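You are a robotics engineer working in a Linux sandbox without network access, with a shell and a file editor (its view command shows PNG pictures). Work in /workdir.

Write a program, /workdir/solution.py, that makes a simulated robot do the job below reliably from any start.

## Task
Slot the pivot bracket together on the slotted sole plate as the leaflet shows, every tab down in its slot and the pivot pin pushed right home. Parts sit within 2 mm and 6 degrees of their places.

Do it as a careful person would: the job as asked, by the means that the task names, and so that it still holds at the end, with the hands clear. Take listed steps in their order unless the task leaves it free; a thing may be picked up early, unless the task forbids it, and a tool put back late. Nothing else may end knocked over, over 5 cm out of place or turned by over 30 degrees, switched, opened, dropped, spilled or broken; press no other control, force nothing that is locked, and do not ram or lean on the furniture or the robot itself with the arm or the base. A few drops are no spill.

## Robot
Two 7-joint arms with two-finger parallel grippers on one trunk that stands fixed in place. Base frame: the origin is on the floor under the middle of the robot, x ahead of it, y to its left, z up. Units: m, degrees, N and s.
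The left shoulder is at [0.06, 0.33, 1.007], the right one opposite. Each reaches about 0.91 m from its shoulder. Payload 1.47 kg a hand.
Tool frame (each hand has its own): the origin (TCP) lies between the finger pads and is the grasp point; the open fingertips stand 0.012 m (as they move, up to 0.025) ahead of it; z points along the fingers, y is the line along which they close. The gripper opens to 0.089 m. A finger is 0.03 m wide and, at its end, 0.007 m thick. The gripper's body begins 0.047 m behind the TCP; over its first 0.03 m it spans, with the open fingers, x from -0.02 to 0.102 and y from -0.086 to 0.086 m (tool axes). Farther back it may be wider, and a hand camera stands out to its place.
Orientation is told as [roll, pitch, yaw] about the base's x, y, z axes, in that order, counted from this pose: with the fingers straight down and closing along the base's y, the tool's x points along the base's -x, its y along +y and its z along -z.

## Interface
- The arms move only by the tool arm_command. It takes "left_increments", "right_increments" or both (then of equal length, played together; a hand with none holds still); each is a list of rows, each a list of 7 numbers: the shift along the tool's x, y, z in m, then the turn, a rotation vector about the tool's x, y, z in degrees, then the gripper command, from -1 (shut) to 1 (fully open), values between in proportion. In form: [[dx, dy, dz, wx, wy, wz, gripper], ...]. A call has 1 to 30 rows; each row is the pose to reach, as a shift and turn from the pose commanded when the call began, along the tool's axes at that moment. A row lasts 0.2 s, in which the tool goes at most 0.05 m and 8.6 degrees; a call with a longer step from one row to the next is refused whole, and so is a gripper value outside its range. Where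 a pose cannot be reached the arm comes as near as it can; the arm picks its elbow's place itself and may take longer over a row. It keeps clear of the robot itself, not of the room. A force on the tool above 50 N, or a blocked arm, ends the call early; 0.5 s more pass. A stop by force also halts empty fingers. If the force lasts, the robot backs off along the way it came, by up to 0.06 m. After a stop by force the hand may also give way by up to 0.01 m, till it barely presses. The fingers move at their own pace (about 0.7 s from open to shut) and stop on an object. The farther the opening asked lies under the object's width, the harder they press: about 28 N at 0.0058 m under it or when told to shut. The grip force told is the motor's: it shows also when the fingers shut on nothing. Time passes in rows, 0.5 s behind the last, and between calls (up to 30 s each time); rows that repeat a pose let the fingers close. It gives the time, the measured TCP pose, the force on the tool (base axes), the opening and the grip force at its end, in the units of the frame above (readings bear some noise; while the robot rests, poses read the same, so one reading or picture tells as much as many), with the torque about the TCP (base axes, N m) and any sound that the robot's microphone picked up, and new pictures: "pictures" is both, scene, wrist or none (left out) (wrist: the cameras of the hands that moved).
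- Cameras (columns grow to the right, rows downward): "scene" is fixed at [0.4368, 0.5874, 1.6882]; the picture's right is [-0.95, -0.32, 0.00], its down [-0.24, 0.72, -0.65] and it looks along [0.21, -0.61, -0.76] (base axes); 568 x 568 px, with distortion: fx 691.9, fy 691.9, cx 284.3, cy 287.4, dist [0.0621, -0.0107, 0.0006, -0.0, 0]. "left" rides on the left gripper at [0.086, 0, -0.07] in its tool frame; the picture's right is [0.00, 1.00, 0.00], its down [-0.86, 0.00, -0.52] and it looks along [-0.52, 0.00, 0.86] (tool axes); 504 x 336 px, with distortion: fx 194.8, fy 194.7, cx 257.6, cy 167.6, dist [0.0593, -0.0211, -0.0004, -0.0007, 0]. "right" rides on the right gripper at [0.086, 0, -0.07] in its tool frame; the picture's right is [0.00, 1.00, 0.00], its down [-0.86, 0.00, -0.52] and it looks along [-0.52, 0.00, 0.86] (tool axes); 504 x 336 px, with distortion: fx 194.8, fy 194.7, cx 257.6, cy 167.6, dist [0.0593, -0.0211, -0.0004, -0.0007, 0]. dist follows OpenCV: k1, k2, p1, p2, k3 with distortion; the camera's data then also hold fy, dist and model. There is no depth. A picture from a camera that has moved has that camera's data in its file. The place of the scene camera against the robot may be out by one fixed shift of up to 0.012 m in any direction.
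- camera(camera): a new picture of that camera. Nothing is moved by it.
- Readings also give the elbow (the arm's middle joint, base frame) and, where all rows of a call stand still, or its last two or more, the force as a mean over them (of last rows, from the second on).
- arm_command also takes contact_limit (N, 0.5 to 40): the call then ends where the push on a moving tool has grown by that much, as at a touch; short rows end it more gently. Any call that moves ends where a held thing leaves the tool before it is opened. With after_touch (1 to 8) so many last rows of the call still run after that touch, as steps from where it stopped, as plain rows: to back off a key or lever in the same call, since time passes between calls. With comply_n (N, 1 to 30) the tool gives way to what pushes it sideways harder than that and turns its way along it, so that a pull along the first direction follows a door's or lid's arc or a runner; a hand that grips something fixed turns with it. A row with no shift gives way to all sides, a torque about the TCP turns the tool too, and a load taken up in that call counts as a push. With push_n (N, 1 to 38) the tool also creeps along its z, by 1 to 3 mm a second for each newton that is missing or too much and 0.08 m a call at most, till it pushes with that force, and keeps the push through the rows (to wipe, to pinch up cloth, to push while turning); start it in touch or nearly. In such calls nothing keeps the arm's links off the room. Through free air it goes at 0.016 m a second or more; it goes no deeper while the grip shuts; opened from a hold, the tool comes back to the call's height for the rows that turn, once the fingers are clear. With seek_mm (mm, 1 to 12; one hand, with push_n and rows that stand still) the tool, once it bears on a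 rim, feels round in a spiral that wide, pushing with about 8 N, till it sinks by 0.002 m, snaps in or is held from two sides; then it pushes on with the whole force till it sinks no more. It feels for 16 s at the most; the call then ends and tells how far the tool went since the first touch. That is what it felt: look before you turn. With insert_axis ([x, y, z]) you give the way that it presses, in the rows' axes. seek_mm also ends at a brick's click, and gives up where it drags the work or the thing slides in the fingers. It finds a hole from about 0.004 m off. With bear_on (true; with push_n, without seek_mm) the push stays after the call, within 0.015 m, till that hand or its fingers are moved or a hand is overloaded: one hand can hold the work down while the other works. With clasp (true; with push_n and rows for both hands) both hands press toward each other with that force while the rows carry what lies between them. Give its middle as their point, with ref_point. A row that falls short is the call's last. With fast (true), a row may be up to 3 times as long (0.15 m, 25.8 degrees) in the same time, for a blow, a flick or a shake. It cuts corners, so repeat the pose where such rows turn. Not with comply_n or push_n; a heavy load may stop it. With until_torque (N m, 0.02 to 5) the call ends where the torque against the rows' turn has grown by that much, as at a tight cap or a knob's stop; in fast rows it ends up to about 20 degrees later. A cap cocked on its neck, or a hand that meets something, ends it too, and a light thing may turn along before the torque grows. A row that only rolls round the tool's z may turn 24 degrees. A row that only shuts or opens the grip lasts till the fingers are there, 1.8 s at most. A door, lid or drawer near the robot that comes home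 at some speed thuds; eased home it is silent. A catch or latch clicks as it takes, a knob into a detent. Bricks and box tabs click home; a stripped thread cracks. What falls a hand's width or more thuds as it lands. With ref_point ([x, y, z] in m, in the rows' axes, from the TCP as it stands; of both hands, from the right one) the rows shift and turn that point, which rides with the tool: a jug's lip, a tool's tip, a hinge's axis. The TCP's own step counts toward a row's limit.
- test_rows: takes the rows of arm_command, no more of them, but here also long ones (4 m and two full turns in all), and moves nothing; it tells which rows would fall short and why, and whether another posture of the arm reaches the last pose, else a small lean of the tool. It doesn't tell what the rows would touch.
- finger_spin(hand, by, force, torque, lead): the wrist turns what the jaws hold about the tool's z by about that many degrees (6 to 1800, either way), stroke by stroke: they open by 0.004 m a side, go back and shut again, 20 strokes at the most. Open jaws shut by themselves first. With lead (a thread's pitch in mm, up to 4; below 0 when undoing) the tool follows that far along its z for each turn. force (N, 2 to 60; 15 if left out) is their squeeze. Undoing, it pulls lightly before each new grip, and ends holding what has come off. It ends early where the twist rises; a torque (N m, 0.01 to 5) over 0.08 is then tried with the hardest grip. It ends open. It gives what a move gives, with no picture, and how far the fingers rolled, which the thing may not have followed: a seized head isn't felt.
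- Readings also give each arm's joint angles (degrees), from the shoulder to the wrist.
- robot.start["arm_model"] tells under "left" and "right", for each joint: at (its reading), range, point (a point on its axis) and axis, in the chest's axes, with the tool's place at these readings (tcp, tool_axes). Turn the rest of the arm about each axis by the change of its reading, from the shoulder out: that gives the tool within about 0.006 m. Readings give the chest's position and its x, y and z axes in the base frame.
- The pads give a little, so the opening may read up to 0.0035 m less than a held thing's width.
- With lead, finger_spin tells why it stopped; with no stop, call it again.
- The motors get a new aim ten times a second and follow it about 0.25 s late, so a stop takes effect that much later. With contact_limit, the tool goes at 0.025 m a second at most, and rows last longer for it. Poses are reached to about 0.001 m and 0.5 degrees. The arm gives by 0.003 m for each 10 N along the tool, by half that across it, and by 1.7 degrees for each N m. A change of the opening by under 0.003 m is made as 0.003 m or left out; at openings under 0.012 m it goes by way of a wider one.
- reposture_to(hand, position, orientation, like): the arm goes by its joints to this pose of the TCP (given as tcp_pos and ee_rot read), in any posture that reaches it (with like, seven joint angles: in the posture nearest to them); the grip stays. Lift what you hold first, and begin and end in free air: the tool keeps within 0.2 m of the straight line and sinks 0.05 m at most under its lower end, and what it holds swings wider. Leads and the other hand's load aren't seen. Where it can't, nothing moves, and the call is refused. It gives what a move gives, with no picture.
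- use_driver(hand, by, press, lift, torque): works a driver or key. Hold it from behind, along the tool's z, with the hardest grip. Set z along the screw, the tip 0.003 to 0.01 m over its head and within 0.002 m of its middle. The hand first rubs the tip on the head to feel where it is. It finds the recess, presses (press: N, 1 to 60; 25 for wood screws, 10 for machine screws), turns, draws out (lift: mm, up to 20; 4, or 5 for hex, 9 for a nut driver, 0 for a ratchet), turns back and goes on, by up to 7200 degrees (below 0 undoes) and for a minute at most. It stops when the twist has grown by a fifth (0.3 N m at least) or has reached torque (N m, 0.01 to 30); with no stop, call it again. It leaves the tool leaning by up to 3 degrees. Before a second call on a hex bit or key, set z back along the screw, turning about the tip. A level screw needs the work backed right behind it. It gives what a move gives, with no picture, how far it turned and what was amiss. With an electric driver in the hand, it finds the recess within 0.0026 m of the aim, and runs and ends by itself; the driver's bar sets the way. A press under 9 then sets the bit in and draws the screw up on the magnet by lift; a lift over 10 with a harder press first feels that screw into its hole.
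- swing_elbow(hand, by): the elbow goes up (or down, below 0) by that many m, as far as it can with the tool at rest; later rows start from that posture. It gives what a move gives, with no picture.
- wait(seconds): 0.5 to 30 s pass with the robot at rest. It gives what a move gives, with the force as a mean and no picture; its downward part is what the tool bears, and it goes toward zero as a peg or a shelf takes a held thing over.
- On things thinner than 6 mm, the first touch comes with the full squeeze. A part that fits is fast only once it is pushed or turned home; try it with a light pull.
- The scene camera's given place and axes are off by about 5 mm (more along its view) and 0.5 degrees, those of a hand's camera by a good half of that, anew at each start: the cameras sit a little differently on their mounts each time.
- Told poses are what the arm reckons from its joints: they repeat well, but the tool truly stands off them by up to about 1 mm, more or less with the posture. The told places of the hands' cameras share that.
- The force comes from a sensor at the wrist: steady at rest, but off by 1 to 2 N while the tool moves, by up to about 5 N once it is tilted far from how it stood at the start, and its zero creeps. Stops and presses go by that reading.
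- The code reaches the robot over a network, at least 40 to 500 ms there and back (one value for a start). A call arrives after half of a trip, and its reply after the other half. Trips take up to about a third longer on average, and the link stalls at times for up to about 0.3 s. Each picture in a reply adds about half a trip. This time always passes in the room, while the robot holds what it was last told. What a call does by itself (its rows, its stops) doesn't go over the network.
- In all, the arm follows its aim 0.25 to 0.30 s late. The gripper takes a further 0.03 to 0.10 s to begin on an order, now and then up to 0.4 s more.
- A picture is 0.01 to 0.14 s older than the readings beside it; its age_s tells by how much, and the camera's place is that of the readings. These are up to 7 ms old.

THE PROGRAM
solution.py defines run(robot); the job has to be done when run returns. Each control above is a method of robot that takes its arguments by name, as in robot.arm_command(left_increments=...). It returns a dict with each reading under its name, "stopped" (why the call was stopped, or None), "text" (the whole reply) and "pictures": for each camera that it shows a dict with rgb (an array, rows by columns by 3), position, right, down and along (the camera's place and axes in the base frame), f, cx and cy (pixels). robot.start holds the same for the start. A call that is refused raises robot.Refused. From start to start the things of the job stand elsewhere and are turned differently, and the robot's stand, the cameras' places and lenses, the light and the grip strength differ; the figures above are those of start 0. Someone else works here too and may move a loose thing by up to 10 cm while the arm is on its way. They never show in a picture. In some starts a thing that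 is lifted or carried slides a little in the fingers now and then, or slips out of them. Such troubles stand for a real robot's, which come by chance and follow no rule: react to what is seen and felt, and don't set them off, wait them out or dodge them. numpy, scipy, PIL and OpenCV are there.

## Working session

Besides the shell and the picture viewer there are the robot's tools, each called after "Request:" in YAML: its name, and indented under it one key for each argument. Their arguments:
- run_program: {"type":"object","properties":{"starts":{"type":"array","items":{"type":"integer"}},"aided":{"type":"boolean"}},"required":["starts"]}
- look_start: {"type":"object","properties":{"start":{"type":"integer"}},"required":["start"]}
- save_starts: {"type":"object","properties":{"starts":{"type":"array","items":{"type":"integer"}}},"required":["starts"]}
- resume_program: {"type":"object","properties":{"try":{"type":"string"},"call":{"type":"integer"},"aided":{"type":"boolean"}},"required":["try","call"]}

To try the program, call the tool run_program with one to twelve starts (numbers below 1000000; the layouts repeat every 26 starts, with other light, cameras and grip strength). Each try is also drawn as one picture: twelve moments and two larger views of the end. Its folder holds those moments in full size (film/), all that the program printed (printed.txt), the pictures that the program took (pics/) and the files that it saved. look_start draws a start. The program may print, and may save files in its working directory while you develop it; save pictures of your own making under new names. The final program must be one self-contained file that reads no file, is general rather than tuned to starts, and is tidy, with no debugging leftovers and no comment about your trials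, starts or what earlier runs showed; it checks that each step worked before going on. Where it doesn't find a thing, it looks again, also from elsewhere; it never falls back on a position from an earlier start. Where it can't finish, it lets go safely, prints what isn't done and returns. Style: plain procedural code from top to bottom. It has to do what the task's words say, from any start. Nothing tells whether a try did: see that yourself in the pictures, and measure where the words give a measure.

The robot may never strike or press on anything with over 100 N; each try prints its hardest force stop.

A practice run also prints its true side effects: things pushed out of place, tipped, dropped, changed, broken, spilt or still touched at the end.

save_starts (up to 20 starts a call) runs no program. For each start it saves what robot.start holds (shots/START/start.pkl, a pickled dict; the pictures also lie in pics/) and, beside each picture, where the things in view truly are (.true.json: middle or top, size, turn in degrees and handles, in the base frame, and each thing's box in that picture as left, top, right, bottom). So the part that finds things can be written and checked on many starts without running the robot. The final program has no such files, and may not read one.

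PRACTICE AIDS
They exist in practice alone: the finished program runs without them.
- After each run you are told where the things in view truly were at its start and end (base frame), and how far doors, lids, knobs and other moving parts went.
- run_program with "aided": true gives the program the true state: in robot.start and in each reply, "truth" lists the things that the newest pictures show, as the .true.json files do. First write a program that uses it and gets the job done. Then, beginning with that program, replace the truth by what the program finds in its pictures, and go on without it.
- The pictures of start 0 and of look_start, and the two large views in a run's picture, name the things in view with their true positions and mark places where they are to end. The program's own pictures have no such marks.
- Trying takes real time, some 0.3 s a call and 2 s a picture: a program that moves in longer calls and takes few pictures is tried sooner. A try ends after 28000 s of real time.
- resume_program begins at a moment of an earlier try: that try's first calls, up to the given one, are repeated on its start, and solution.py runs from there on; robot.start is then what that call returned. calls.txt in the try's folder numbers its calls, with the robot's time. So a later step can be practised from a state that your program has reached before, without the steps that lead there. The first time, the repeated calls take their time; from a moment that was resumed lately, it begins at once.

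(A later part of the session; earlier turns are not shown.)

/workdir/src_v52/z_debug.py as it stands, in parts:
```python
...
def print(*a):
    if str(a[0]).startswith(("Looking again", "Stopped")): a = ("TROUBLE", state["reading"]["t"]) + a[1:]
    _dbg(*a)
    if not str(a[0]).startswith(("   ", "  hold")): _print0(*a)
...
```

```bash
cd /workdir && python3 - <<'E'
import ast,re,builtins,symtable
src=open('solution.py').read(); t=ast.parse(src)
tops=set()
for n in t.body:
    if isinstance(n,ast.FunctionDef): tops.add(n.name)
    elif isinstance(n,ast.Assign):
        for x in ast.walk(n.targets[0]):
            if isinstance(x,ast.Name): tops.add(x.id)
    elif isinstance(n,(ast.Import,ast.ImportFrom)):
        for a in n.names: tops.add(a.asname or a.name)
loads=[x.id for x in ast.walk(t) if isinstance(x,ast.Name) and isinstance(x.ctx,ast.Load)]
print("unused top:",[n for n in tops if n not in loads])
def walk(s):
    for sym in s.get_symbols():
        if sym.is_global() and sym.is_referenced() and sym.get_name() not in tops and not hasattr(builtins,sym.get_name()): print("undefined",s.get_name(),sym.get_name())
    for c in s.get_children(): walk(c)
walk(symtable.symtable(src,'s','exec'))
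for f in t.body:
    if isinstance(f,ast.FunctionDef):
        st={x.id for x in ast.walk(f) if isinstance(x,ast.Name) and isinstance(x.ctx,ast.Store)}|{a.arg for a in f.args.args}
        ld={x.id for x in ast.walk(f) if isinstance(x,ast.Name) and isinstance(x.ctx,ast.Load)}
        u=st-ld-{'_'}
        if u: print(f.name,u)
E
cat src/e_find.py src/e_search.py
```

```text
unused top: ['run']
undefined top s
undefined top a
undefined top b
undefined top y
undefined top x
undefined top name
undefined top point
undefined top z

# ---------------------------------------------------------------- finding the kit

BENCH_AREA = ((0.5, 0.92), (-0.62, 0.42))
LEVEL = (4, 4, 1, 0, 0, 3)
ANY_WAY = (4, 4, 4, 8, 8, 8)


def things_named(name):
    return [thing for thing in state["things"] if thing["name"] == name]


def loose(name):
    return [part for part in things_named(name) if part["seat"] is None]


def middle_of(thing):
    return carry(thing["pose"], MIDDLES[thing["name"]])


def add_thing(name, pose):
    """Notes a thing. It is not `known` while it is held or lost, and `astray` once it had to be found again."""
    state["things"].append(dict(name=name, pose=pose, laid_out=pose, seat=None, known=True, astray=False, tries=[], moves=0))
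    return state["things"][-1]


def put_sole(pose):
    """Notes where the sole plate is, and with it the parts that are seated on it."""
    for thing in state["things"]:
        if thing["name"] == "sole":
            thing["pose"] = pose
        elif thing["seat"] is not None:
            thing["pose"] = pose @ thing["seat"]


def sole_pose():
    return things_named("sole")[0]["pose"]


def gaze(hand, point, distance, spin=0, out=0, aside=0):
    """A tool pose from which the camera sees the point clear of the fingers."""
    sight = MOUNT[:3, 3] + distance * unit([-0.33, 0, 0.94])
    for more in range(0, 50, 2):
        pose = tool_at(hand, point, spin, outward(hand, point, out + more, aside)) @ shift(-sight)
        if stretch(hand, pose) < LONGEST_REACH - 0.01:
            break
    return pose


def look_from(hand, pose):
    """A picture from this pose, or from above it where it is not well over all that may stand on the bench."""
    travel(hand, within_reach(hand, raised(pose, max(0, state["bench"] + 0.16 - pose[2, 3]))))
    return look(hand)


def overview(spin=0):
    """Pictures of the whole bench."""
    views = []
    for hand, spots in (("left", [(0.6, 0.3), (0.8, 0.28), (0.8, 0.08), (0.6, 0.05)]),
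                        ("right", [(0.6, -0.32), (0.8, -0.33), (0.8, -0.13), (0.62, -0.1)])):
        park(other_hand(hand))
        state["opening"][hand] = FULL_OPENING
        views += [look_from(hand, gaze(hand, (x, y, state["bench"]), 0.27, spin, 15 + abs(spin) / 3)) for x, y in spots]
    return views


def close_views(point, count=6):
    """Pictures of a spot from near by and from sides as different as the arms have room for."""
    things, points, options = others_than(), hand_points(FULL_OPENING)[::3], []
    for hand, distance, out, aside, spin in itertools.product(HANDS, (0.21, 0.27), (0, 20, 40), (0, 30, -30), (0, 60, -60, 120, -120)):
        tool = gaze(hand, point, distance, spin, out, aside)
        cost, placed, sight = arm_cost(hand, [tool]), carry(tool, points), unit(point - (tool @ MOUNT)[:3, 3])
        if (cost < 2.5 and sight[2] < -0.7 and placed[:, 2].min() > state["bench"] + 0.075
                and fence_room(placed) > 0.03 and clearance(placed, things, 0.04) > 0.035):
            options.append(dict(hand=hand, tool=tool, spin=spin, sight=sight, cost=cost / 12 + 3 * distance))
    if not options:
        return close_views(point + 0.03 * unit(sole_pose()[:3, 3] - point) + 0.005 * Z, count)
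    chosen = []
    for _ in range(min(count, len(options))):
        chosen.append(min(options, key=lambda option: option["cost"] - min(
            [np.linalg.norm(option["sight"] - other["sight"]) for other in chosen], default=-option["sight"][2])))
    views = []
    for option in sorted(chosen, key=lambda option: (option["hand"], option["spin"])):
        park(other_hand(option["hand"]))
        state["opening"][option["hand"]] = FULL_OPENING
        travel(option["hand"], option["tool"])
        views.append(look(option["hand"]))
    return views


def best_fit(shape, poses, views, slack=LEVEL, others=(), reaches=(4, 2.5, 1.5)):
    fits = [fit(shape, pose, views, slack, reaches, others) for pose in poses]
    return max(fits, key=lambda found: found["match"] * min(1, found["count"] / 60))


def calibrate(views, sole):
    """Finds how the hand cameras sit on their mounts, and the sole plate's pose, from views of that plate."""
    sightings = []
    for view in views:
        found = fit(SHAPES["sole"], sole, [view], (8, 8, 8, 1, 1, 2), (9, 6, 4, 2.5, 1.5, 1.2))
        if found["match"] > 0.5 and found["count"] > 200:
            spread = 3 * np.linalg.inv(found["information"]) + np.diag([0.35 * MM] * 3 + [0.06 * DEG] * 3) ** 2
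            sightings.append((view, inverse(view["pose"]) @ found["pose"], np.linalg.cholesky(np.linalg.inv(spread)).T))
    if any(sum(view["hand"] == hand for view, _, _ in sightings) < 4 for hand in HANDS):
        return None

    def unpack(x):
        mounts = {"left": MOUNT @ twist(x[:6]), "right": MOUNT @ twist(x[6:12])}
        return mounts, flat_pose(*(sole[:3, 3] + x[12:15]), heading(sole) + x[15] / DEG)

    def misfit(x):
        mounts, plate = unpack(x)
        rows = [weight @ untwist(inverse(plate) @ view["tool"] @ mounts[view["hand"]] @ seen)
                for view, seen, weight in sightings]
        return np.concatenate(rows + [x[:12] / np.tile([3 * MM] * 3 + [0.4 * DEG] * 3, 2)])

    state["mount"], plate = unpack(least_squares(misfit, np.zeros(16), loss="soft_l1", f_scale=2, x_scale=1e-3).x)
    for view in views:
        view["pose"] = view["tool"] @ state["mount"][view["hand"]]
    return plate


def find_level(name, views):
    """Finds a rack with its parts, the deck, the pin or the sole plate; None if it is not to be seen."""
    shape = SHAPES[name] + [body for part, place in WITH_IT.get(name, ()) if part in NEEDED for body in moved(SHAPES[part], place)]
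    others, height = others_than(*things_named(name)), state["bench"] + STANDS[name]
    if name == "pin":    # it is so plain that any tube resembles it, so each strip of the bench has its own candidates
        strips = np.linspace(*BENCH_AREA[1], 4)
        poses = [pose for ys in zip(strips, strips[1:]) for pose in search(PIN_PLAN, views, height, (BENCH_AREA[0], ys), 360, 5)]
    else:
        poses = search(SHAPES[name], views, height, BENCH_AREA, 180, 4)
    if name in ("pin", "rib rack"):
        middle = shift(-0.022 if name == "pin" else 0, 0, 0)
        poses += [pose @ middle @ turn(Z, 180) @ inverse(middle) for pose in poses]
    poses = [pose for pose in poses if all(np.linalg.norm(pose[:2, 3] - other[:2, 3]) > 0.04 for _, other in others)]
    found = best_fit(shape, poses, views, others=others) if poses else None
    return found["pose"] if found and found["match"] > 0.4 else None


def brass_share(view, pose, others):
    """How much of a boss at this pose the view shows as brass; None where it shows too little of it."""
    if "brass" not in view:
        view["brass"] = cv2.dilate(brass(view).astype(np.uint8), np.ones((3, 3), np.uint8))
    points = carry(pose, [(x * MM, y * MM, z * MM) for x, y in arc(0, 0, 10) for z in (3, 8, 13)])
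    pixels, shown = project(view, points)
    at = np.clip(np.round(pixels).astype(int), 0, np.array(view["free"].shape[::-1]) - 1)
    shown &= view["free"][at[:, 1], at[:, 0]] & ~hidden(view["pose"][:3, 3], points, others)
    return view["brass"][at[shown, 1], at[shown, 0]].mean() if shown.mean() > 0.5 else None


def find_bosses(views, others):
    """Poses of the bosses that stand on the bench, surest first."""
    level = state["bench"] + STANDS["boss"]
    spots = []
    for view in views:
        blobs = cv2.morphologyEx(brass(view).astype(np.uint8), cv2.MORPH_CLOSE, np.ones((5, 5), np.uint8))
        _, _, stats, middles = cv2.connectedComponentsWithStats(blobs)
        for spot, area in zip(on_level(view, middles, level + 0.008)[1:], stats[1:, cv2.CC_STAT_AREA]):
            size = np.sqrt(area) * np.linalg.norm(spot - view["pose"][:3, 3]) / view["f"][0]
            if 0.008 < size < 0.06 and all(low - 0.02 < v < high for v, (low, high) in zip(spot, BENCH_AREA)):
                spots.append(spot)
    found = []
    for spot in spots:
        if any(np.linalg.norm(spot[:2] - pose[:2, 3]) < 0.012 and merit > 0.35 for merit, pose in found):
            continue
        starts = [flat_pose(spot[0] + dx, spot[1] + dy, level, 0) for dx, dy in ((0, 0), (4e-3, 0), (-4e-3, 0), (0, 4e-3), (0, -4e-3))]
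        near = sorted((view for view in views if brass_share(view, starts[0], others) is not None),
                      key=lambda view: np.linalg.norm(view["pose"][:3, 3] - spot))[:5]
        if near:
            best = best_fit(SHAPES["boss"], starts, near, (6, 6, 0.5, 0, 0, 0), others)
            shares = [brass_share(view, best["pose"], others) or 0 for view in near]
            found.append((best["match"] * min(1, 1.5 * np.median(shares)), best["pose"]))
    poses = []
    for merit, pose in sorted(found, key=lambda entry: -entry[0]):
        if merit > 0.25 and all(apart(pose, other)[0] > 0.02 for other in poses):
            poses.append(pose)
    return poses


def find_or_look_again(name, views):
    """The level pose of a thing; as long as it is not seen, pictures from elsewhere are added to the views."""
    for spin in (0, -45, 45):
        if spin:
            views += overview(spin)
        pose = find_level(name, views)
        if pose is not None:
            return pose
    raise RuntimeError("the %s is not to be seen" % name)


def survey():
    """Looks the bench over, calibrates the hand cameras on the sole plate and notes where everything is."""
    for hand in HANDS:
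        go_by_joints(hand, home_pose(hand))
    views = overview()
    for distance in (0.22, 0.19, 0.25):
        sole = find_or_look_again("sole", views)
        for hand in HANDS[::-1]:
            park(other_hand(hand))
            views += [look_from(hand, gaze(hand, sole[:3, 3], distance, *way))
                      for way in ((-85, 10, -15), (-30, 35, 15), (30, 0, -20), (85, 10, 15))]
        sole = calibrate(views, sole)
        if sole is not None:
            break
    else:
        raise RuntimeError("the cameras could not be set up on the sole plate")
    state.update(bench=sole[2, 3] - STANDS["sole"], things=[])
    add_thing("sole", sole)
    for name in ("rib rack", "deck", "cheek rack", "pin"):
        pose = levelled(find_or_look_again(name, views), state["bench"] + STANDS[name])
        add_thing(name, pose)
        for other, place in WITH_IT[name]:
            add_thing(other, pose @ place)
    for pose in find_bosses(views, others_than())[:NEEDED["boss"]]:
        add_thing("boss", levelled(pose, state["bench"] + STANDS["boss"]))
    state["side_fence"] = things_named("cheek rack")[0]["pose"][1, 3] - 0.23
    state["far_fence"] = max(state["far_fence"], *(thing["pose"][0, 3] + 0.03 for thing in state["things"]))
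    while len(things_named("boss")) < NEEDED["boss"]:
        add_thing("boss", sole)["known"] = False


# ---------------------------------------------------------------- finding again what has fallen or been moved

def free_seats(name):
    taken = [part["seat"] for part in things_named(name) if part["seat"] is not None]
    return [seat for seat in SEATS[name] if all(apart(seat, other)[0] > 0.01 for other in taken)]


def is_on_plate(point):
    return bool(np.all(np.abs(carry(inverse(sole_pose()), point)[:2]) < (0.12, 0.08)))


def lose(part):
    part.update(known=False, seat=None)


def note_pose(part, pose):
    """Notes where a lost part was found, and whether that is in its rack or in one of its seats."""
    name = part["name"]
    part.update(pose=pose, known=True, astray=True)
    state["far_fence"] = max(state["far_fence"], middle_of(part)[0] + 0.025)
    for place in twins(name, part["laid_out"]) if name != "boss" else ():
        distance, angle = apart(place, pose)
        if distance < 0.003 and angle < 5:
            part["pose"] = place
    for seat in [twin for seat in free_seats(name) for twin in twins(name, seat)]:
        distance, angle = apart(sole_pose() @ seat, pose)
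        if distance < 0.0022 and angle < (10 if name == "boss" else 4):
            part.update(pose=sole_pose() @ seat, seat=seat)


def fit_work(views):
    """The pose in which close views show the sole plate with all that is seated on it."""
    built = [thing for thing in state["things"] if thing["name"] == "sole" or thing["seat"] is not None]
    shape = [body for thing in built for body in moved(SHAPES[thing["name"]], inverse(sole_pose()) @ thing["pose"])]
    others = others_than(*built) + [(SHAPES[part["name"]], held_pose(hand)) for hand, (part, _) in state["held"].items()]
    found = fit(shape, sole_pose(), views, (6, 6, 1, 0.1, 0.1, 3), (5, 3, 2, 1.5, 1.2), others)
    print("   sole fit", round(found["match"], 2), found["count"], six(sole_pose(), found["pose"]))  # DBG
    if found["match"] < 0.4:
        raise RuntimeError("the sole plate is not where it was")
    return found["pose"]


def check_work():
    """Looks at the work from all round: notes where the plate lies, and which parts have left their seats."""
    sole = things_named("sole")[0]
    views = close_views(sole["pose"][:3, 3] + 0.01 * Z)
    found = fit(SHAPES["sole"], sole["pose"], views, (10, 10, 0.3, 0, 0, 5), (9, 6, 4, 2.5, 1.5), others_than(sole))
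    pose = found["pose"] if found["match"] > 0.4 else find_or_look_again("sole", overview())
    put_sole(levelled(min(twins("sole", pose), key=lambda twin: apart(twin, sole["pose"])[1]), sole["pose"][2, 3]))
    seated = [part for name in NEEDED for part in things_named(name) if part["seat"] is not None]
    for part in seated:
        found = fit(SHAPES[part["name"]], part["pose"], views, (2, 2, 2, 1, 1, 1), (3, 2, 1.5), others_than(part))
        print("   still", part["name"], round(found["match"], 2), found["count"], six(part["pose"], found["pose"]))  # DBG
        off = (found["pose"] - part["pose"])[:3, 3]
        in_place = found["match"] > 0.42 and np.linalg.norm(off) < 0.0032 and off[2] < 0.002
        if part["name"] in ("boss", seated[-1]["name"]) and found["count"] > 40 and not in_place:
            lose(part)
    state["work_in_doubt"] = False


def boss_pose(views, point):
    """How the boss near this point lies, or None where there is none."""
    others, floors = others_than(), np.array([state["bench"]] + [sole_pose()[2, 3]] * is_on_plate(point))
    fits = []
    for floor, tilt in itertools.product(floors, BOSS_TILTS):
        attitude, slack = resting_boss(np.zeros(3), 0, tilt), (5, 5, 0.7, 0, 0, 20 * bool(tilt % 180))
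        shape = moved(SHAPES["boss"], attitude)
        starts = [flat_pose(*point[:2], floor, yaw) for yaw in range(0, 360, 30 if tilt % 180 else 360)]
        found = best_fit(shape, starts, views, slack, others, (6, 4, 2.5, 1.5))
        starts = [found["pose"] @ turn(Z, yaw) @ shift(0.003 * way) for yaw in (0, 180) for way in (0 * X, X, -X, Y, -Y)]
        found = best_fit(shape, starts, views, slack, others, (3, 2, 1.5, 1.2))
        fits.append(dict(found, pose=found["pose"] @ attitude))
    pose = max(fits, key=lambda found: found["match"] * found["count"] ** 0.15)["pose"]
    found = fit(SHAPES["boss"], pose, views, ANY_WAY, (3, 2, 1.5, 1.2), others)
    pose = found["pose"]
    print("  boss seen", [(round(float(f["match"]), 2), f["count"]) for f in fits], np.round(pose[:3, 3], 3), round(tilt_of(pose)), round(found["match"], 2), found["count"])  # DBG
    if found["match"] < 0.45:
        return None
    tilt = min(BOSS_TILTS, key=lambda usual: abs(usual - tilt_of(pose)))
    tilt = tilt if abs(tilt - tilt_of(pose)) < 9 else tilt_of(pose)
    yaw, middle = np.arctan2(pose[1, 2], pose[0, 2]) / DEG, carry(pose, MIDDLES["boss"])
    lowest = middle[2] - carry(resting_boss(np.zeros(3), 0, tilt), MIDDLES["boss"])[2]
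    floor = floors[np.abs(floors - lowest).argmin()]
    return resting_boss(np.r_[middle[:2], floor if abs(floor - lowest) < 0.003 else lowest], yaw, tilt)


def find_boss_again(boss):
    """Where a lost boss lies: first it is sought round its last place, then all over the bench."""
    def is_new(pose):
        return pose is not None and all(np.linalg.norm((carry(pose, MIDDLES["boss"]) - middle_of(other))[:2]) > 0.014
                                        for other in things_named("boss") if other["known"])

    last = middle_of(boss)
    for spin in (None, 0, -45, 45):
        views = close_views(last) if spin is None else overview(spin)
        poses = find_bosses(views, [other for other in others_than() if other[0] is not SHAPES["boss"]])
        for pose in filter(is_new, poses):
            point = carry(pose, MIDDLES["boss"])
            near = spin is None and np.linalg.norm(point - last) < 0.05
            pose = boss_pose(views if near else close_views(point), point)
            if is_new(pose):
                return pose
    return None


def part_pose(part, views, spot):
    """The best fit of a lost rib, deck, cheek or pin to these views of a spot, however it lies; or None."""
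    name, others, bench = part["name"], others_than(), state["bench"]
    points, tangents = edge_cloud(views, np.r_[spot[:2] - 0.16, bench - 0.004], np.r_[spot[:2] + 0.16, bench + 0.125])
    new = ((points[:, 2] > bench + 0.0025) & (distances(points, others, 0.003) > 0.0025) & (points[:, 1] < BENCH_AREA[1][1])
           & (points[:, 0] < state["far_fence"] + 0.05 + 0.55 * (points[:, 2] - bench)))
    starts = [part["pose"]]
    if new.sum() > 50:
        starts += cloud_poses(SHAPES[name] + PIN_PLAN * (name == "pin"), points[new], tangents[new], bench)
    centre, fits = shift((outline(name).min(0) + outline(name).max(0)) / 2), []
    for _ in range(2):
        fits += [fit(SHAPES[name], pose, views, (6, 6, 6, 10, 10, 10), (5, 3, 2, 1.5, 1.2), others) for pose in starts]
        fits = sorted((found for found in fits if found["count"] > 30 * len(views) and all(
            np.linalg.norm(carry(found["pose"], MIDDLES[name]) - middle_of(other)) > 0.006
            for other in things_named(name) if other["known"])), key=lambda found: -found["match"])
        starts = [found["pose"] @ centre @ change @ inverse(centre) for found in fits[:2]
                  for change in (turn(X, 180), turn(Z, 180), *(shift(0.004 * way) for way in (X, -X, Y, -Y, Z, -Z)))]
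    print("  part seen", name, np.round(spot[:2], 2), len(views), new.sum(), [round(float(f["match"]), 2) for f in fits[:8]], fits and (fits[0]["count"], np.round(carry(fits[0]["pose"], MIDDLES[name]), 3), round(tilt_of(fits[0]["pose"]))))  # DBG
    return fits[0] if fits else None


def right_way_up(name, pose):
    """The deck is the same on both faces, and the pin all round."""
    if name == "deck" and pose[2, 2] < 0:
        return pose @ shift(2 * MIDDLES[name]) @ turn(X, 180)
    if name == "pin":
        return pose @ turn(X, np.arctan2(-pose[2, 1], pose[2, 2]) / DEG)
    return pose


def find_part_again(part):
    """Where a lost part lies: first it is sought round its last place, then all over the bench."""
    last, level = middle_of(part), state["bench"] + 0.015
    spots = [np.array([x, y, level]) for x in (0.6, 0.78) for y in np.arange(state["side_fence"] + 0.16, 0.36, 0.2)]
    for spot in [np.r_[last[:2], level]] + sorted(spots, key=lambda spot: np.linalg.norm(spot - last)):
        found = part_pose(part, close_views(spot), spot)
        if found and found["match"] > 0.4:
            middle = carry(found["pose"], MIDDLES[part["name"]])
            if found["match"] < 0.55 or np.linalg.norm(middle - spot) > 0.07:
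                found = part_pose(dict(part, pose=found["pose"]), close_views(middle, 8), middle)
            if found and found["match"] > 0.47:
                return right_way_up(part["name"], found["pose"])
    return None


def find_again(part):
    """Looks for a lost part and notes where it lies; whether it was found."""
    pose = find_boss_again(part) if part["name"] == "boss" else find_part_again(part)
    if pose is not None:
        note_pose(part, pose)
    return pose is not None
```

Request:
run_program:
  starts: [314,315,316,317,318,319,320,321,322,323,324,325]

```text
start 314: the program ran to its end; ended at 1025 s after 677 calls; force stops 0; side effects: none; picture: runs/053_start314/film.png
truly, at the start (base frame, m): slotted sole plate middle [0.702, 0.016, 0.743], turned -173.0 degrees; long rib middle [0.71, 0.245, 0.771], turned -90.0 degrees; sloped cross rib middle [0.61, 0.245, 0.769], turned -90.0 degrees; round-topped cheek plate middle [0.765, -0.197, 0.799], turned -90.0 degrees; long rib middle [0.76, 0.245, 0.771], turned -90.0 degrees; sloped cross rib middle [0.66, 0.245, 0.769], turned -90.0 degrees; round-topped cheek plate middle [0.765, -0.283, 0.799], turned -90.0 degrees; narrow deck plate middle [0.67, -0.24, 0.765], turned -90.0 degrees; threaded weld boss middle [0.6, -0.157, 0.75], turned -133.0 degrees; threaded weld boss middle [0.546, 0.335, 0.75], turned 154.0 degrees; threaded weld boss middle [0.803, -0.2, 0.75], turned 176.0 degrees; threaded weld boss middle [0.679, -0.108, 0.75], turned -91.0 degrees; pivot pin middle [0.584, -0.24, 0.764], turned 0.0 degrees; blue stop pin middle [0.587, 0.454, 0.768], turned -90.0 degrees
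truly, at the end (base frame, m): slotted sole plate middle [0.646, 0.045, 0.743], turned -173.0 degrees; long rib middle [0.649, 0.023, 0.766], turned 7.0 degrees; sloped cross rib middle [0.586, 0.038, 0.763], turned -83.0 degrees; round-topped cheek plate middle [0.667, 0.048, 0.795], turned -83.0 degrees; long rib middle [0.644, 0.068, 0.766], turned 7.0 degrees; sloped cross rib middle [0.706, 0.052, 0.763], turned -83.0 degrees; round-topped cheek plate middle [0.627, 0.043, 0.795], turned -83.0 degrees; narrow deck plate middle [0.647, 0.046, 0.789], turned -173.0 degrees; threaded weld boss middle [0.561, -0.018, 0.751], turned -98.0 degrees; threaded weld boss middle [0.548, 0.086, 0.751], turned 87.0 degrees; threaded weld boss middle [0.743, 0.004, 0.751], turned -145.0 degrees; threaded weld boss middle [0.731, 0.107, 0.751], turned -86.0 degrees; pivot pin middle [0.647, 0.045, 0.821], turned -83.0 degrees; blue stop pin middle [0.587, 0.454, 0.768], turned -90.0 degrees; blue stop pin middle [0.587, 0.51, 0.768], turned -90.0 degrees; blue stop pin middle [0.643, 0.454, 0.768], turned -90.0 degrees
Looking again: the boss is not where it was
The bracket is together.

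start 315: the program ran to its end; ended at 793 s after 454 calls; force stops 0; side effects: none; picture: runs/053_start315/film.png
truly, at the start (base frame, m): slotted sole plate middle [0.717, -0.051, 0.743], turned -91.0 degrees; long rib middle [0.71, 0.195, 0.771], turned -90.0 degrees; sloped cross rib middle [0.61, 0.195, 0.769], turned -90.0 degrees; round-topped cheek plate middle [0.765, -0.247, 0.799], turned -90.0 degrees; long rib middle [0.76, 0.195, 0.771], turned -90.0 degrees; sloped cross rib middle [0.66, 0.195, 0.769], turned -90.0 degrees; round-topped cheek plate middle [0.765, -0.333, 0.799], turned -90.0 degrees; narrow deck plate middle [0.67, -0.29, 0.765], turned -90.0 degrees; threaded weld boss middle [0.571, -0.2, 0.75], turned 84.0 degrees; threaded weld boss middle [0.821, 0.052, 0.75], turned -135.0 degrees; threaded weld boss middle [0.569, 0.056, 0.75], turned 58.0 degrees; threaded weld boss middle [0.576, -0.032, 0.75], turned 118.0 degrees; pivot pin middle [0.584, -0.29, 0.764], turned 0.0 degrees; orange star knob middle [0.57, 0.585, 0.754], turned 0.0 degrees; blue stop pin middle [0.587, 0.516, 0.768], turned -90.0 degrees; red spacer block middle [0.575, 0.684, 0.75], turned -90.0 degrees
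truly, at the end (base frame, m): slotted sole plate middle [0.641, -0.023, 0.743], turned -91.0 degrees; long rib middle [0.619, -0.022, 0.766], turned -91.0 degrees; sloped cross rib middle [0.64, -0.083, 0.763], turned -1.0 degrees; round-topped cheek plate middle [0.765, -0.247, 0.799], turned -90.0 degrees; long rib middle [0.663, -0.023, 0.766], turned -91.0 degrees; sloped cross rib middle [0.642, 0.037, 0.763], turned -1.0 degrees; round-topped cheek plate middle [0.765, -0.333, 0.799], turned -90.0 degrees; narrow deck plate middle [0.626, -0.224, 0.755], turned -88.0 degrees; threaded weld boss middle [0.691, -0.116, 0.751], turned 85.0 degrees; threaded weld boss middle [0.694, 0.069, 0.751], turned -91.0 degrees; threaded weld boss middle [0.591, 0.07, 0.751], turned 58.0 degrees; threaded weld boss middle [0.587, -0.114, 0.751], turned 132.0 degrees; pivot pin middle [0.584, -0.29, 0.764], turned 0.0 degrees; short frame tube middle [0.76, 0.401, 0.752], turned 0.0 degrees
Looking again: a part slipped out of the fingers
Not seated: deck, cheek, cheek, pin

start 316: the program ran to its end; ended at 846 s after 601 calls; force stops 1, the hardest at 50 N; side effects: none; picture: runs/053_start316/film.png
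truly, at the start (base frame, m): slotted sole plate middle [0.7, -0.12, 0.743], turned 68.0 degrees; long rib middle [0.71, 0.145, 0.771], turned -90.0 degrees; sloped cross rib middle [0.61, 0.145, 0.769], turned -90.0 degrees; round-topped cheek plate middle [0.765, -0.297, 0.799], turned -90.0 degrees; long rib middle [0.76, 0.145, 0.771], turned -90.0 degrees; sloped cross rib middle [0.66, 0.145, 0.769], turned -90.0 degrees; round-topped cheek plate middle [0.765, -0.383, 0.799], turned -90.0 degrees; narrow deck plate middle [0.67, -0.34, 0.765], turned -90.0 degrees; threaded weld boss middle [0.544, -0.235, 0.75], turned -105.0 degrees; threaded weld boss middle [0.55, 0.108, 0.75], turned -34.0 degrees; threaded weld boss middle [0.558, -0.013, 0.75], turned -173.0 degrees; threaded weld boss middle [0.632, 0.04, 0.75], turned -119.0 degrees; pivot pin middle [0.584, -0.34, 0.764], turned 0.0 degrees
truly, at the end (base frame, m): slotted sole plate middle [0.623, -0.091, 0.743], turned 88.0 degrees; long rib middle [0.601, -0.09, 0.766], turned -92.0 degrees; sloped cross rib middle [0.621, -0.151, 0.763], turned 178.0 degrees; round-topped cheek plate middle [0.624, -0.07, 0.795], turned 178.0 degrees; long rib middle [0.646, -0.091, 0.766], turned -92.0 degrees; sloped cross rib middle [0.625, -0.031, 0.763], turned -2.0 degrees; round-topped cheek plate middle [0.623, -0.11, 0.795], turned -2.0 degrees; narrow deck plate middle [0.623, -0.09, 0.789], turned 88.0 degrees; threaded weld boss middle [0.672, -0.185, 0.751], turned -108.0 degrees; threaded weld boss middle [0.574, 0.003, 0.751], turned -32.0 degrees; threaded weld boss middle [0.568, -0.182, 0.751], turned -156.0 degrees; threaded weld boss middle [0.678, -0.001, 0.751], turned 179.0 degrees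; pivot pin middle [0.623, -0.09, 0.821], turned -2.0 degrees; blue stop pin middle [0.587, 0.354, 0.768], turned -90.0 degrees; blue stop pin middle [0.587, 0.41, 0.768], turned -90.0 degrees; blue stop pin middle [0.587, 0.466, 0.768], turned -90.0 degrees
The bracket is together.

start 317: the program ran to its end; ended at 1755 s after 970 calls; force stops 0; side effects: none; picture: runs/053_start317/film.png
truly, at the start (base frame, m): slotted sole plate middle [0.687, 0.018, 0.743], turned -97.0 degrees; long rib middle [0.71, 0.245, 0.771], turned -90.0 degrees; sloped cross rib middle [0.61, 0.245, 0.769], turned -90.0 degrees; round-topped cheek plate middle [0.765, -0.197, 0.799], turned -90.0 degrees; long rib middle [0.76, 0.245, 0.771], turned -90.0 degrees; sloped cross rib middle [0.66, 0.245, 0.769], turned -90.0 degrees; round-topped cheek plate middle [0.765, -0.283, 0.799], turned -90.0 degrees; narrow deck plate middle [0.67, -0.24, 0.765], turned -90.0 degrees; threaded weld boss middle [0.813, 0.133, 0.75], turned -102.0 degrees; threaded weld boss middle [0.562, -0.132, 0.75], turned -5.0 degrees; threaded weld boss middle [0.558, -0.083, 0.75], turned -180.0 degrees; threaded weld boss middle [0.823, -0.079, 0.75], turned -161.0 degrees; pivot pin middle [0.584, -0.24, 0.764], turned 0.0 degrees
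truly, at the end (base frame, m): slotted sole plate middle [0.671, 0.018, 0.743], turned -97.0 degrees; long rib middle [0.648, 0.021, 0.766], turned -97.0 degrees; sloped cross rib middle [0.663, -0.041, 0.763], turned -7.0 degrees; round-topped cheek plate middle [0.757, 0.027, 0.766], turned -88.0 degrees; long rib middle [0.693, 0.015, 0.766], turned 83.0 degrees; sloped cross rib middle [0.678, 0.078, 0.763], turned -7.0 degrees; round-topped cheek plate middle [0.668, -0.002, 0.795], turned 173.0 degrees; narrow deck plate middle [0.67, 0.018, 0.789], turned -97.0 degrees; threaded weld boss middle [0.734, 0.103, 0.751], turned -123.0 degrees; threaded weld boss middle [0.607, -0.066, 0.751], turned 8.0 degrees; threaded weld boss middle [0.631, 0.116, 0.751], turned -158.0 degrees; threaded weld boss middle [0.711, -0.079, 0.751], turned 145.0 degrees; pivot pin middle [0.584, -0.24, 0.764], turned 0.0 degrees; short frame tube middle [0.76, 0.451, 0.752], turned 0.0 degrees
Looking again: a part slipped out of the fingers
Looking again: a move was cut short (out of reach)
Looking again: a part slipped out of the fingers
Looking again: a part slipped out of the fingers
Looking again: a part slipped out of the fingers
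Not seated: cheek, pin

start 318: the program ran to its end; ended at 817 s after 604 calls; force stops 0; side effects: none; picture: runs/053_start318/film.png
truly, at the start (base frame, m): slotted sole plate middle [0.676, -0.064, 0.743], turned -92.0 degrees; long rib middle [0.71, 0.195, 0.771], turned -90.0 degrees; sloped cross rib middle [0.61, 0.195, 0.769], turned -90.0 degrees; round-topped cheek plate middle [0.765, -0.247, 0.799], turned -90.0 degrees; long rib middle [0.76, 0.195, 0.771], turned -90.0 degrees; sloped cross rib middle [0.66, 0.195, 0.769], turned -90.0 degrees; round-topped cheek plate middle [0.765, -0.333, 0.799], turned -90.0 degrees; narrow deck plate middle [0.67, -0.29, 0.765], turned -90.0 degrees; threaded weld boss middle [0.543, 0.166, 0.75], turned -3.0 degrees; threaded weld boss middle [0.566, -0.144, 0.75], turned -179.0 degrees; threaded weld boss middle [0.545, -0.038, 0.75], turned 2.0 degrees; threaded weld boss middle [0.563, 0.036, 0.75], turned 74.0 degrees; pivot pin middle [0.584, -0.29, 0.764], turned 0.0 degrees; blue stop pin middle [0.587, 0.404, 0.768], turned -90.0 degrees; blue stop pin middle [0.643, 0.404, 0.768], turned -90.0 degrees; blue stop pin middle [0.587, 0.46, 0.768], turned -90.0 degrees
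truly, at the end (base frame, m): slotted sole plate middle [0.64, -0.037, 0.743], turned -92.0 degrees; long rib middle [0.617, -0.036, 0.766], turned -92.0 degrees; sloped cross rib middle [0.638, -0.097, 0.764], turned -2.0 degrees; round-topped cheek plate middle [0.64, -0.016, 0.795], turned 178.0 degrees; long rib middle [0.662, -0.037, 0.766], turned -92.0 degrees; sloped cross rib middle [0.642, 0.023, 0.763], turned -2.0 degrees; round-topped cheek plate middle [0.639, -0.056, 0.795], turned -2.0 degrees; narrow deck plate middle [0.64, -0.036, 0.789], turned -92.0 degrees; threaded weld boss middle [0.591, 0.057, 0.751], turned -21.0 degrees; threaded weld boss middle [0.688, -0.131, 0.751], turned 178.0 degrees; threaded weld boss middle [0.585, -0.127, 0.751], turned 46.0 degrees; threaded weld boss middle [0.696, 0.053, 0.751], turned 88.0 degrees; pivot pin middle [0.64, -0.036, 0.821], turned -2.0 degrees; blue stop pin middle [0.587, 0.404, 0.768], turned -90.0 degrees; blue stop pin middle [0.587, 0.46, 0.768], turned -90.0 degrees; blue stop pin middle [0.643, 0.404, 0.768], turned -90.0 degrees
The bracket is together.

start 319: the program ran to its end; ended at 795 s after 567 calls; force stops 0; side effects: none; picture: runs/053_start319/film.png
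truly, at the start (base frame, m): slotted sole plate middle [0.692, 0.03, 0.743], turned -91.0 degrees; long rib middle [0.71, 0.245, 0.771], turned -90.0 degrees; sloped cross rib middle [0.61, 0.245, 0.769], turned -90.0 degrees; round-topped cheek plate middle [0.765, -0.197, 0.799], turned -90.0 degrees; long rib middle [0.76, 0.245, 0.771], turned -90.0 degrees; sloped cross rib middle [0.66, 0.245, 0.769], turned -90.0 degrees; round-topped cheek plate middle [0.765, -0.283, 0.799], turned -90.0 degrees; narrow deck plate middle [0.67, -0.24, 0.765], turned -90.0 degrees; threaded weld boss middle [0.545, -0.092, 0.75], turned -90.0 degrees; threaded weld boss middle [0.549, 0.087, 0.75], turned -31.0 degrees; threaded weld boss middle [0.816, -0.068, 0.75], turned 63.0 degrees; threaded weld boss middle [0.56, -0.148, 0.75], turned 148.0 degrees; pivot pin middle [0.584, -0.24, 0.764], turned 0.0 degrees
truly, at the end (base frame, m): slotted sole plate middle [0.656, 0.03, 0.743], turned -90.0 degrees; long rib middle [0.634, 0.031, 0.766], turned -90.0 degrees; sloped cross rib middle [0.656, -0.03, 0.764], turned 0.0 degrees; round-topped cheek plate middle [0.657, 0.051, 0.795], turned 180.0 degrees; long rib middle [0.679, 0.03, 0.766], turned -90.0 degrees; sloped cross rib middle [0.657, 0.09, 0.764], turned 0.0 degrees; round-topped cheek plate middle [0.656, 0.011, 0.795], turned 180.0 degrees; narrow deck plate middle [0.656, 0.031, 0.789], turned -90.0 degrees; threaded weld boss middle [0.605, 0.123, 0.751], turned -75.0 degrees; threaded weld boss middle [0.709, 0.122, 0.751], turned -16.0 degrees; threaded weld boss middle [0.708, -0.062, 0.751], turned 106.0 degrees; pivot pin middle [0.656, 0.031, 0.821], turned -1.0 degrees; short frame tube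 middle [0.76, 0.451, 0.752], turned 0.0 degrees
The bracket is together.

start 320: the program ran to its end; ended at 125 s after 62 calls; force stops 0; side effects: none; picture: runs/053_start320/film.png
truly, at the start (base frame, m): slotted sole plate middle [0.745, -0.098, 0.743], turned 159.0 degrees; long rib middle [0.71, 0.145, 0.771], turned -90.0 degrees; sloped cross rib middle [0.61, 0.145, 0.769], turned -90.0 degrees; round-topped cheek plate middle [0.765, -0.297, 0.799], turned -90.0 degrees; long rib middle [0.76, 0.145, 0.771], turned -90.0 degrees; sloped cross rib middle [0.66, 0.145, 0.769], turned -90.0 degrees; round-topped cheek plate middle [0.765, -0.383, 0.799], turned -90.0 degrees; narrow deck plate middle [0.67, -0.34, 0.765], turned -90.0 degrees; threaded weld boss middle [0.841, 0.104, 0.75], turned -43.0 degrees; threaded weld boss middle [0.549, -0.084, 0.75], turned 99.0 degrees; threaded weld boss middle [0.625, -0.49, 0.75], turned -22.0 degrees; threaded weld boss middle [0.566, -0.019, 0.75], turned -137.0 degrees; pivot pin middle [0.584, -0.34, 0.764], turned 0.0 degrees; blue stop pin middle [0.587, 0.354, 0.768], turned -90.0 degrees; blue stop pin middle [0.643, 0.354, 0.768], turned -90.0 degrees
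truly, at the end (base frame, m): slotted sole plate middle [0.745, -0.098, 0.743], turned 159.0 degrees; long rib middle [0.71, 0.145, 0.771], turned -90.0 degrees; sloped cross rib middle [0.61, 0.145, 0.769], turned -90.0 degrees; round-topped cheek plate middle [0.765, -0.297, 0.799], turned -90.0 degrees; long rib middle [0.76, 0.145, 0.771], turned -90.0 degrees; sloped cross rib middle [0.66, 0.145, 0.769], turned -90.0 degrees; round-topped cheek plate middle [0.765, -0.383, 0.799], turned -90.0 degrees; narrow deck plate middle [0.67, -0.34, 0.765], turned -90.0 degrees; threaded weld boss middle [0.841, 0.104, 0.75], turned -43.0 degrees; threaded weld boss middle [0.549, -0.084, 0.75], turned 99.0 degrees; threaded weld boss middle [0.625, -0.49, 0.75], turned -22.0 degrees; threaded weld boss middle [0.566, -0.019, 0.75], turned -137.0 degrees; pivot pin middle [0.584, -0.34, 0.764], turned 0.0 degrees; blue stop pin middle [0.587, 0.354, 0.768], turned -90.0 degrees; blue stop pin middle [0.643, 0.354, 0.768], turned -90.0 degrees; short frame tube middle [0.76, 0.351, 0.752], turned 0.0 degrees
Stopped: the sole is not to be seen
Not seated: boss, boss, boss, boss, long rib, long rib, cross rib, cross rib, deck, cheek, cheek, pin

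start 321: the program ran to its end; ended at 837 s after 588 calls; force stops 0; side effects: none; picture: runs/053_start321/film.png
truly, at the start (base frame, m): slotted sole plate middle [0.697, -0.056, 0.743], turned -113.0 degrees; long rib middle [0.71, 0.195, 0.771], turned -90.0 degrees; sloped cross rib middle [0.61, 0.195, 0.769], turned -90.0 degrees; round-topped cheek plate middle [0.765, -0.247, 0.799], turned -90.0 degrees; long rib middle [0.76, 0.195, 0.771], turned -90.0 degrees; sloped cross rib middle [0.66, 0.195, 0.769], turned -90.0 degrees; round-topped cheek plate middle [0.765, -0.333, 0.799], turned -90.0 degrees; narrow deck plate middle [0.67, -0.29, 0.765], turned -90.0 degrees; threaded weld boss middle [0.555, -0.166, 0.75], turned -13.0 degrees; threaded weld boss middle [0.543, 0.284, 0.75], turned -133.0 degrees; threaded weld boss middle [0.516, -0.116, 0.75], turned 25.0 degrees; threaded weld boss middle [0.535, -0.004, 0.75], turned 132.0 degrees; pivot pin middle [0.584, -0.29, 0.764], turned 0.0 degrees; blue stop pin middle [0.587, 0.516, 0.768], turned -90.0 degrees; orange star knob middle [0.57, 0.585, 0.754], turned 0.0 degrees; blue stop pin middle [0.587, 0.46, 0.768], turned -90.0 degrees
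truly, at the end (base frame, m): slotted sole plate middle [0.66, -0.042, 0.743], turned -107.0 degrees; long rib middle [0.682, -0.048, 0.766], turned -107.0 degrees; sloped cross rib middle [0.643, -0.1, 0.763], turned -17.0 degrees; round-topped cheek plate middle [0.666, -0.022, 0.795], turned 163.0 degrees; long rib middle [0.639, -0.035, 0.766], turned -107.0 degrees; sloped cross rib middle [0.678, 0.015, 0.763], turned -17.0 degrees; round-topped cheek plate middle [0.655, -0.06, 0.795], turned -17.0 degrees; narrow deck plate middle [0.66, -0.042, 0.789], turned -107.0 degrees; threaded weld boss middle [0.683, -0.146, 0.751], turned -15.0 degrees; threaded weld boss middle [0.637, 0.061, 0.751], turned -166.0 degrees; threaded weld boss middle [0.584, -0.115, 0.751], turned 11.0 degrees; threaded weld boss middle [0.737, 0.031, 0.751], turned -171.0 degrees; pivot pin middle [0.661, -0.042, 0.821], turned -17.0 degrees; blue stop pin middle [0.587, 0.404, 0.768], turned -90.0 degrees; blue stop pin middle [0.587, 0.46, 0.768], turned -90.0 degrees; blue stop pin middle [0.643, 0.404, 0.768], turned -90.0 degrees
The bracket is together.

start 322: the program ran to its end; ended at 1024 s after 671 calls; force stops 0; side effects: none; picture: runs/053_start322/film.png
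truly, at the start (base frame, m): slotted sole plate middle [0.714, -0.141, 0.743], turned -71.0 degrees; long rib middle [0.71, 0.095, 0.771], turned -90.0 degrees; sloped cross rib middle [0.61, 0.095, 0.769], turned -90.0 degrees; round-topped cheek plate middle [0.765, -0.347, 0.799], turned -90.0 degrees; long rib middle [0.76, 0.095, 0.771], turned -90.0 degrees; sloped cross rib middle [0.66, 0.095, 0.769], turned -90.0 degrees; round-topped cheek plate middle [0.765, -0.433, 0.799], turned -90.0 degrees; narrow deck plate middle [0.67, -0.39, 0.765], turned -90.0 degrees; threaded weld boss middle [0.877, 0.073, 0.75], turned 32.0 degrees; threaded weld boss middle [0.555, -0.21, 0.75], turned 69.0 degrees; threaded weld boss middle [0.557, 0.155, 0.75], turned -48.0 degrees; threaded weld boss middle [0.572, -0.272, 0.75], turned -100.0 degrees; pivot pin middle [0.584, -0.39, 0.764], turned 0.0 degrees; blue stop pin middle [0.587, 0.304, 0.768], turned -90.0 degrees; blue stop pin middle [0.643, 0.304, 0.768], turned -90.0 degrees; blue stop pin middle [0.587, 0.36, 0.768], turned -90.0 degrees
truly, at the end (base frame, m): slotted sole plate middle [0.678, -0.143, 0.743], turned -52.0 degrees; long rib middle [0.66, -0.157, 0.766], turned -52.0 degrees; sloped cross rib middle [0.715, -0.19, 0.763], turned -142.0 degrees; round-topped cheek plate middle [0.666, -0.128, 0.795], turned 38.0 degrees; long rib middle [0.696, -0.129, 0.766], turned -52.0 degrees; sloped cross rib middle [0.641, -0.096, 0.763], turned -142.0 degrees; round-topped cheek plate middle [0.691, -0.159, 0.795], turned 38.0 degrees; narrow deck plate middle [0.678, -0.143, 0.789], turned -52.0 degrees; threaded weld boss middle [0.662, -0.039, 0.751], turned -17.0 degrees; threaded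 weld boss middle [0.775, -0.183, 0.751], turned 18.0 degrees; threaded weld boss middle [0.58, -0.102, 0.751], turned -36.0 degrees; pivot pin middle [0.679, -0.143, 0.821], turned -142.0 degrees; blue stop pin middle [0.643, 0.304, 0.768], turned -90.0 degrees; short frame tube middle [0.76, 0.301, 0.752], turned 0.0 degrees
Looking again: a part slipped out of the fingers
Looking again: a part slipped out of the fingers
The bracket is together.

start 323: the program ran to its end; ended at 892 s after 555 calls; force stops 0; side effects: none; picture: runs/053_start323/film.png
truly, at the start (base frame, m): slotted sole plate middle [0.728, -0.058, 0.743], turned -73.0 degrees; long rib middle [0.71, 0.195, 0.771], turned -90.0 degrees; sloped cross rib middle [0.61, 0.195, 0.769], turned -90.0 degrees; round-topped cheek plate middle [0.765, -0.247, 0.799], turned -90.0 degrees; long rib middle [0.76, 0.195, 0.771], turned -90.0 degrees; sloped cross rib middle [0.66, 0.195, 0.769], turned -90.0 degrees; round-topped cheek plate middle [0.765, -0.333, 0.799], turned -90.0 degrees; narrow deck plate middle [0.67, -0.29, 0.765], turned -90.0 degrees; threaded weld boss middle [0.725, 0.305, 0.75], turned -107.0 degrees; threaded weld boss middle [0.554, -0.093, 0.75], turned -62.0 degrees; threaded weld boss middle [0.564, -0.205, 0.75], turned 36.0 degrees; threaded weld boss middle [0.596, -0.411, 0.75], turned 116.0 degrees; pivot pin middle [0.584, -0.29, 0.764], turned 0.0 degrees; blue stop pin middle [0.587, 0.404, 0.768], turned -90.0 degrees; blue stop pin middle [0.643, 0.404, 0.768], turned -90.0 degrees
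truly, at the end (base frame, m): slotted sole plate middle [0.652, -0.03, 0.743], turned -93.0 degrees; long rib middle [0.63, -0.028, 0.766], turned -93.0 degrees; sloped cross rib middle [0.649, -0.09, 0.763], turned -3.0 degrees; round-topped cheek plate middle [0.654, -0.009, 0.795], turned 177.0 degrees; long rib middle [0.675, -0.031, 0.766], turned -93.0 degrees; sloped cross rib middle [0.655, 0.03, 0.764], turned -3.0 degrees; round-topped cheek plate middle [0.651, -0.049, 0.795], turned -3.0 degrees; narrow deck plate middle [0.652, -0.029, 0.789], turned -93.0 degrees; threaded weld boss middle [0.709, 0.059, 0.751], turned -153.0 degrees; threaded weld boss middle [0.606, 0.064, 0.751], turned -21.0 degrees; threaded weld boss middle [0.596, -0.119, 0.751], turned 46.0 degrees; threaded weld boss middle [0.699, -0.125, 0.751], turned 145.0 degrees; pivot pin middle [0.652, -0.029, 0.821], turned -3.0 degrees; short frame tube middle [0.76, 0.401, 0.752], turned 0.0 degrees
The bracket is together.

start 324: the program ran to its end; ended at 952 s after 644 calls; force stops 0; side effects: none; picture: runs/053_start324/film.png
truly, at the start (base frame, m): slotted sole plate middle [0.706, -0.028, 0.743], turned -107.0 degrees; long rib middle [0.71, 0.195, 0.771], turned -90.0 degrees; sloped cross rib middle [0.61, 0.195, 0.769], turned -90.0 degrees; round-topped cheek plate middle [0.765, -0.247, 0.799], turned -90.0 degrees; long rib middle [0.76, 0.195, 0.771], turned -90.0 degrees; sloped cross rib middle [0.66, 0.195, 0.769], turned -90.0 degrees; round-topped cheek plate middle [0.765, -0.333, 0.799], turned -90.0 degrees; narrow deck plate middle [0.67, -0.29, 0.765], turned -90.0 degrees; threaded weld boss middle [0.851, 0.026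, 0.75], turned -90.0 degrees; threaded weld boss middle [0.567, 0.225, 0.75], turned 13.0 degrees; threaded weld boss middle [0.546, 0.044, 0.75], turned 4.0 degrees; threaded weld boss middle [0.616, -0.183, 0.75], turned 82.0 degrees; pivot pin middle [0.584, -0.29, 0.764], turned 0.0 degrees; blue stop pin middle [0.587, 0.404, 0.768], turned -90.0 degrees; blue stop pin middle [0.643, 0.404, 0.768], turned -90.0 degrees
truly, at the end (base frame, m): slotted sole plate middle [0.63, -0.028, 0.743], turned -107.0 degrees; long rib middle [0.609, -0.021, 0.766], turned -107.0 degrees; sloped cross rib middle [0.613, -0.085, 0.763], turned -17.0 degrees; round-topped cheek plate middle [0.636, -0.008, 0.795], turned 163.0 degrees; long rib middle [0.652, -0.034, 0.766], turned -107.0 degrees; sloped cross rib middle [0.648, 0.03, 0.763], turned -17.0 degrees; round-topped cheek plate middle [0.624, -0.046, 0.795], turned -17.0 degrees; narrow deck plate middle [0.63, -0.027, 0.789], turned -107.0 degrees; threaded weld boss middle [0.707, 0.045, 0.751], turned -48.0 degrees; threaded weld boss middle [0.607, 0.076, 0.751], turned -47.0 degrees; threaded weld boss middle [0.553, -0.1, 0.751], turned 50.0 degrees; threaded weld boss middle [0.652, -0.131, 0.751], turned 82.0 degrees; pivot pin middle [0.63, -0.027, 0.821], turned -18.0 degrees; short frame tube middle [0.76, 0.401, 0.752], turned 0.0 degrees
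Looking again: a part slipped out of the fingers
The bracket is together.

start 325: the program ran to its end; ended at 1300 s after 700 calls; force stops 0; side effects: none; picture: runs/053_start325/film.png
truly, at the start (base frame, m): slotted sole plate middle [0.7, -0.047, 0.743], turned -86.0 degrees; long rib middle [0.71, 0.195, 0.771], turned -90.0 degrees; sloped cross rib middle [0.61, 0.195, 0.769], turned -90.0 degrees; round-topped cheek plate middle [0.765, -0.247, 0.799], turned -90.0 degrees; long rib middle [0.76, 0.195, 0.771], turned -90.0 degrees; sloped cross rib middle [0.66, 0.195, 0.769], turned -90.0 degrees; round-topped cheek plate middle [0.765, -0.333, 0.799], turned -90.0 degrees; narrow deck plate middle [0.67, -0.29, 0.765], turned -90.0 degrees; threaded weld boss middle [0.588, -0.024, 0.75], turned 139.0 degrees; threaded weld boss middle [0.804, 0.117, 0.75], turned 143.0 degrees; threaded weld boss middle [0.572, -0.163, 0.75], turned -124.0 degrees; threaded weld boss middle [0.562, 0.082, 0.75], turned 78.0 degrees; pivot pin middle [0.584, -0.29, 0.764], turned 0.0 degrees; blue stop pin middle [0.587, 0.516, 0.768], turned -90.0 degrees; orange star knob middle [0.57, 0.585, 0.754], turned 0.0 degrees; blue stop pin middle [0.587, 0.46, 0.768], turned -90.0 degrees
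truly, at the end (base frame, m): slotted sole plate middle [0.642, -0.02, 0.743], turned -107.0 degrees; long rib middle [0.621, -0.013, 0.766], turned -107.0 degrees; sloped cross rib middle [0.625, -0.077, 0.763], turned -17.0 degrees; round-topped cheek plate middle [0.649, 0.0, 0.795], turned 163.0 degrees; long rib middle [0.664, -0.026, 0.766], turned -107.0 degrees; sloped cross rib middle [0.659, 0.038, 0.763], turned -17.0 degrees; round-topped cheek plate middle [0.637, -0.038, 0.795], turned -17.0 degrees; narrow deck plate middle [0.643, -0.019, 0.789], turned -107.0 degrees; threaded weld boss middle [0.618, 0.084, 0.751], turned 105.0 degrees; threaded weld boss middle [0.719, 0.054, 0.751], turned 159.0 degrees; threaded weld boss middle [0.666, -0.122, 0.751], turned -125.0 degrees; threaded weld boss middle [0.566, -0.093, 0.751], turned 62.0 degrees; pivot pin middle [0.643, -0.019, 0.821], turned -17.0 degrees; short frame tube middle [0.76, 0.401, 0.752], turned 0.0 degrees; short frame tube middle [0.76, 0.463, 0.752], turned 0.0 degrees
Looking again: a part slipped out of the fingers
The bracket is together.
```

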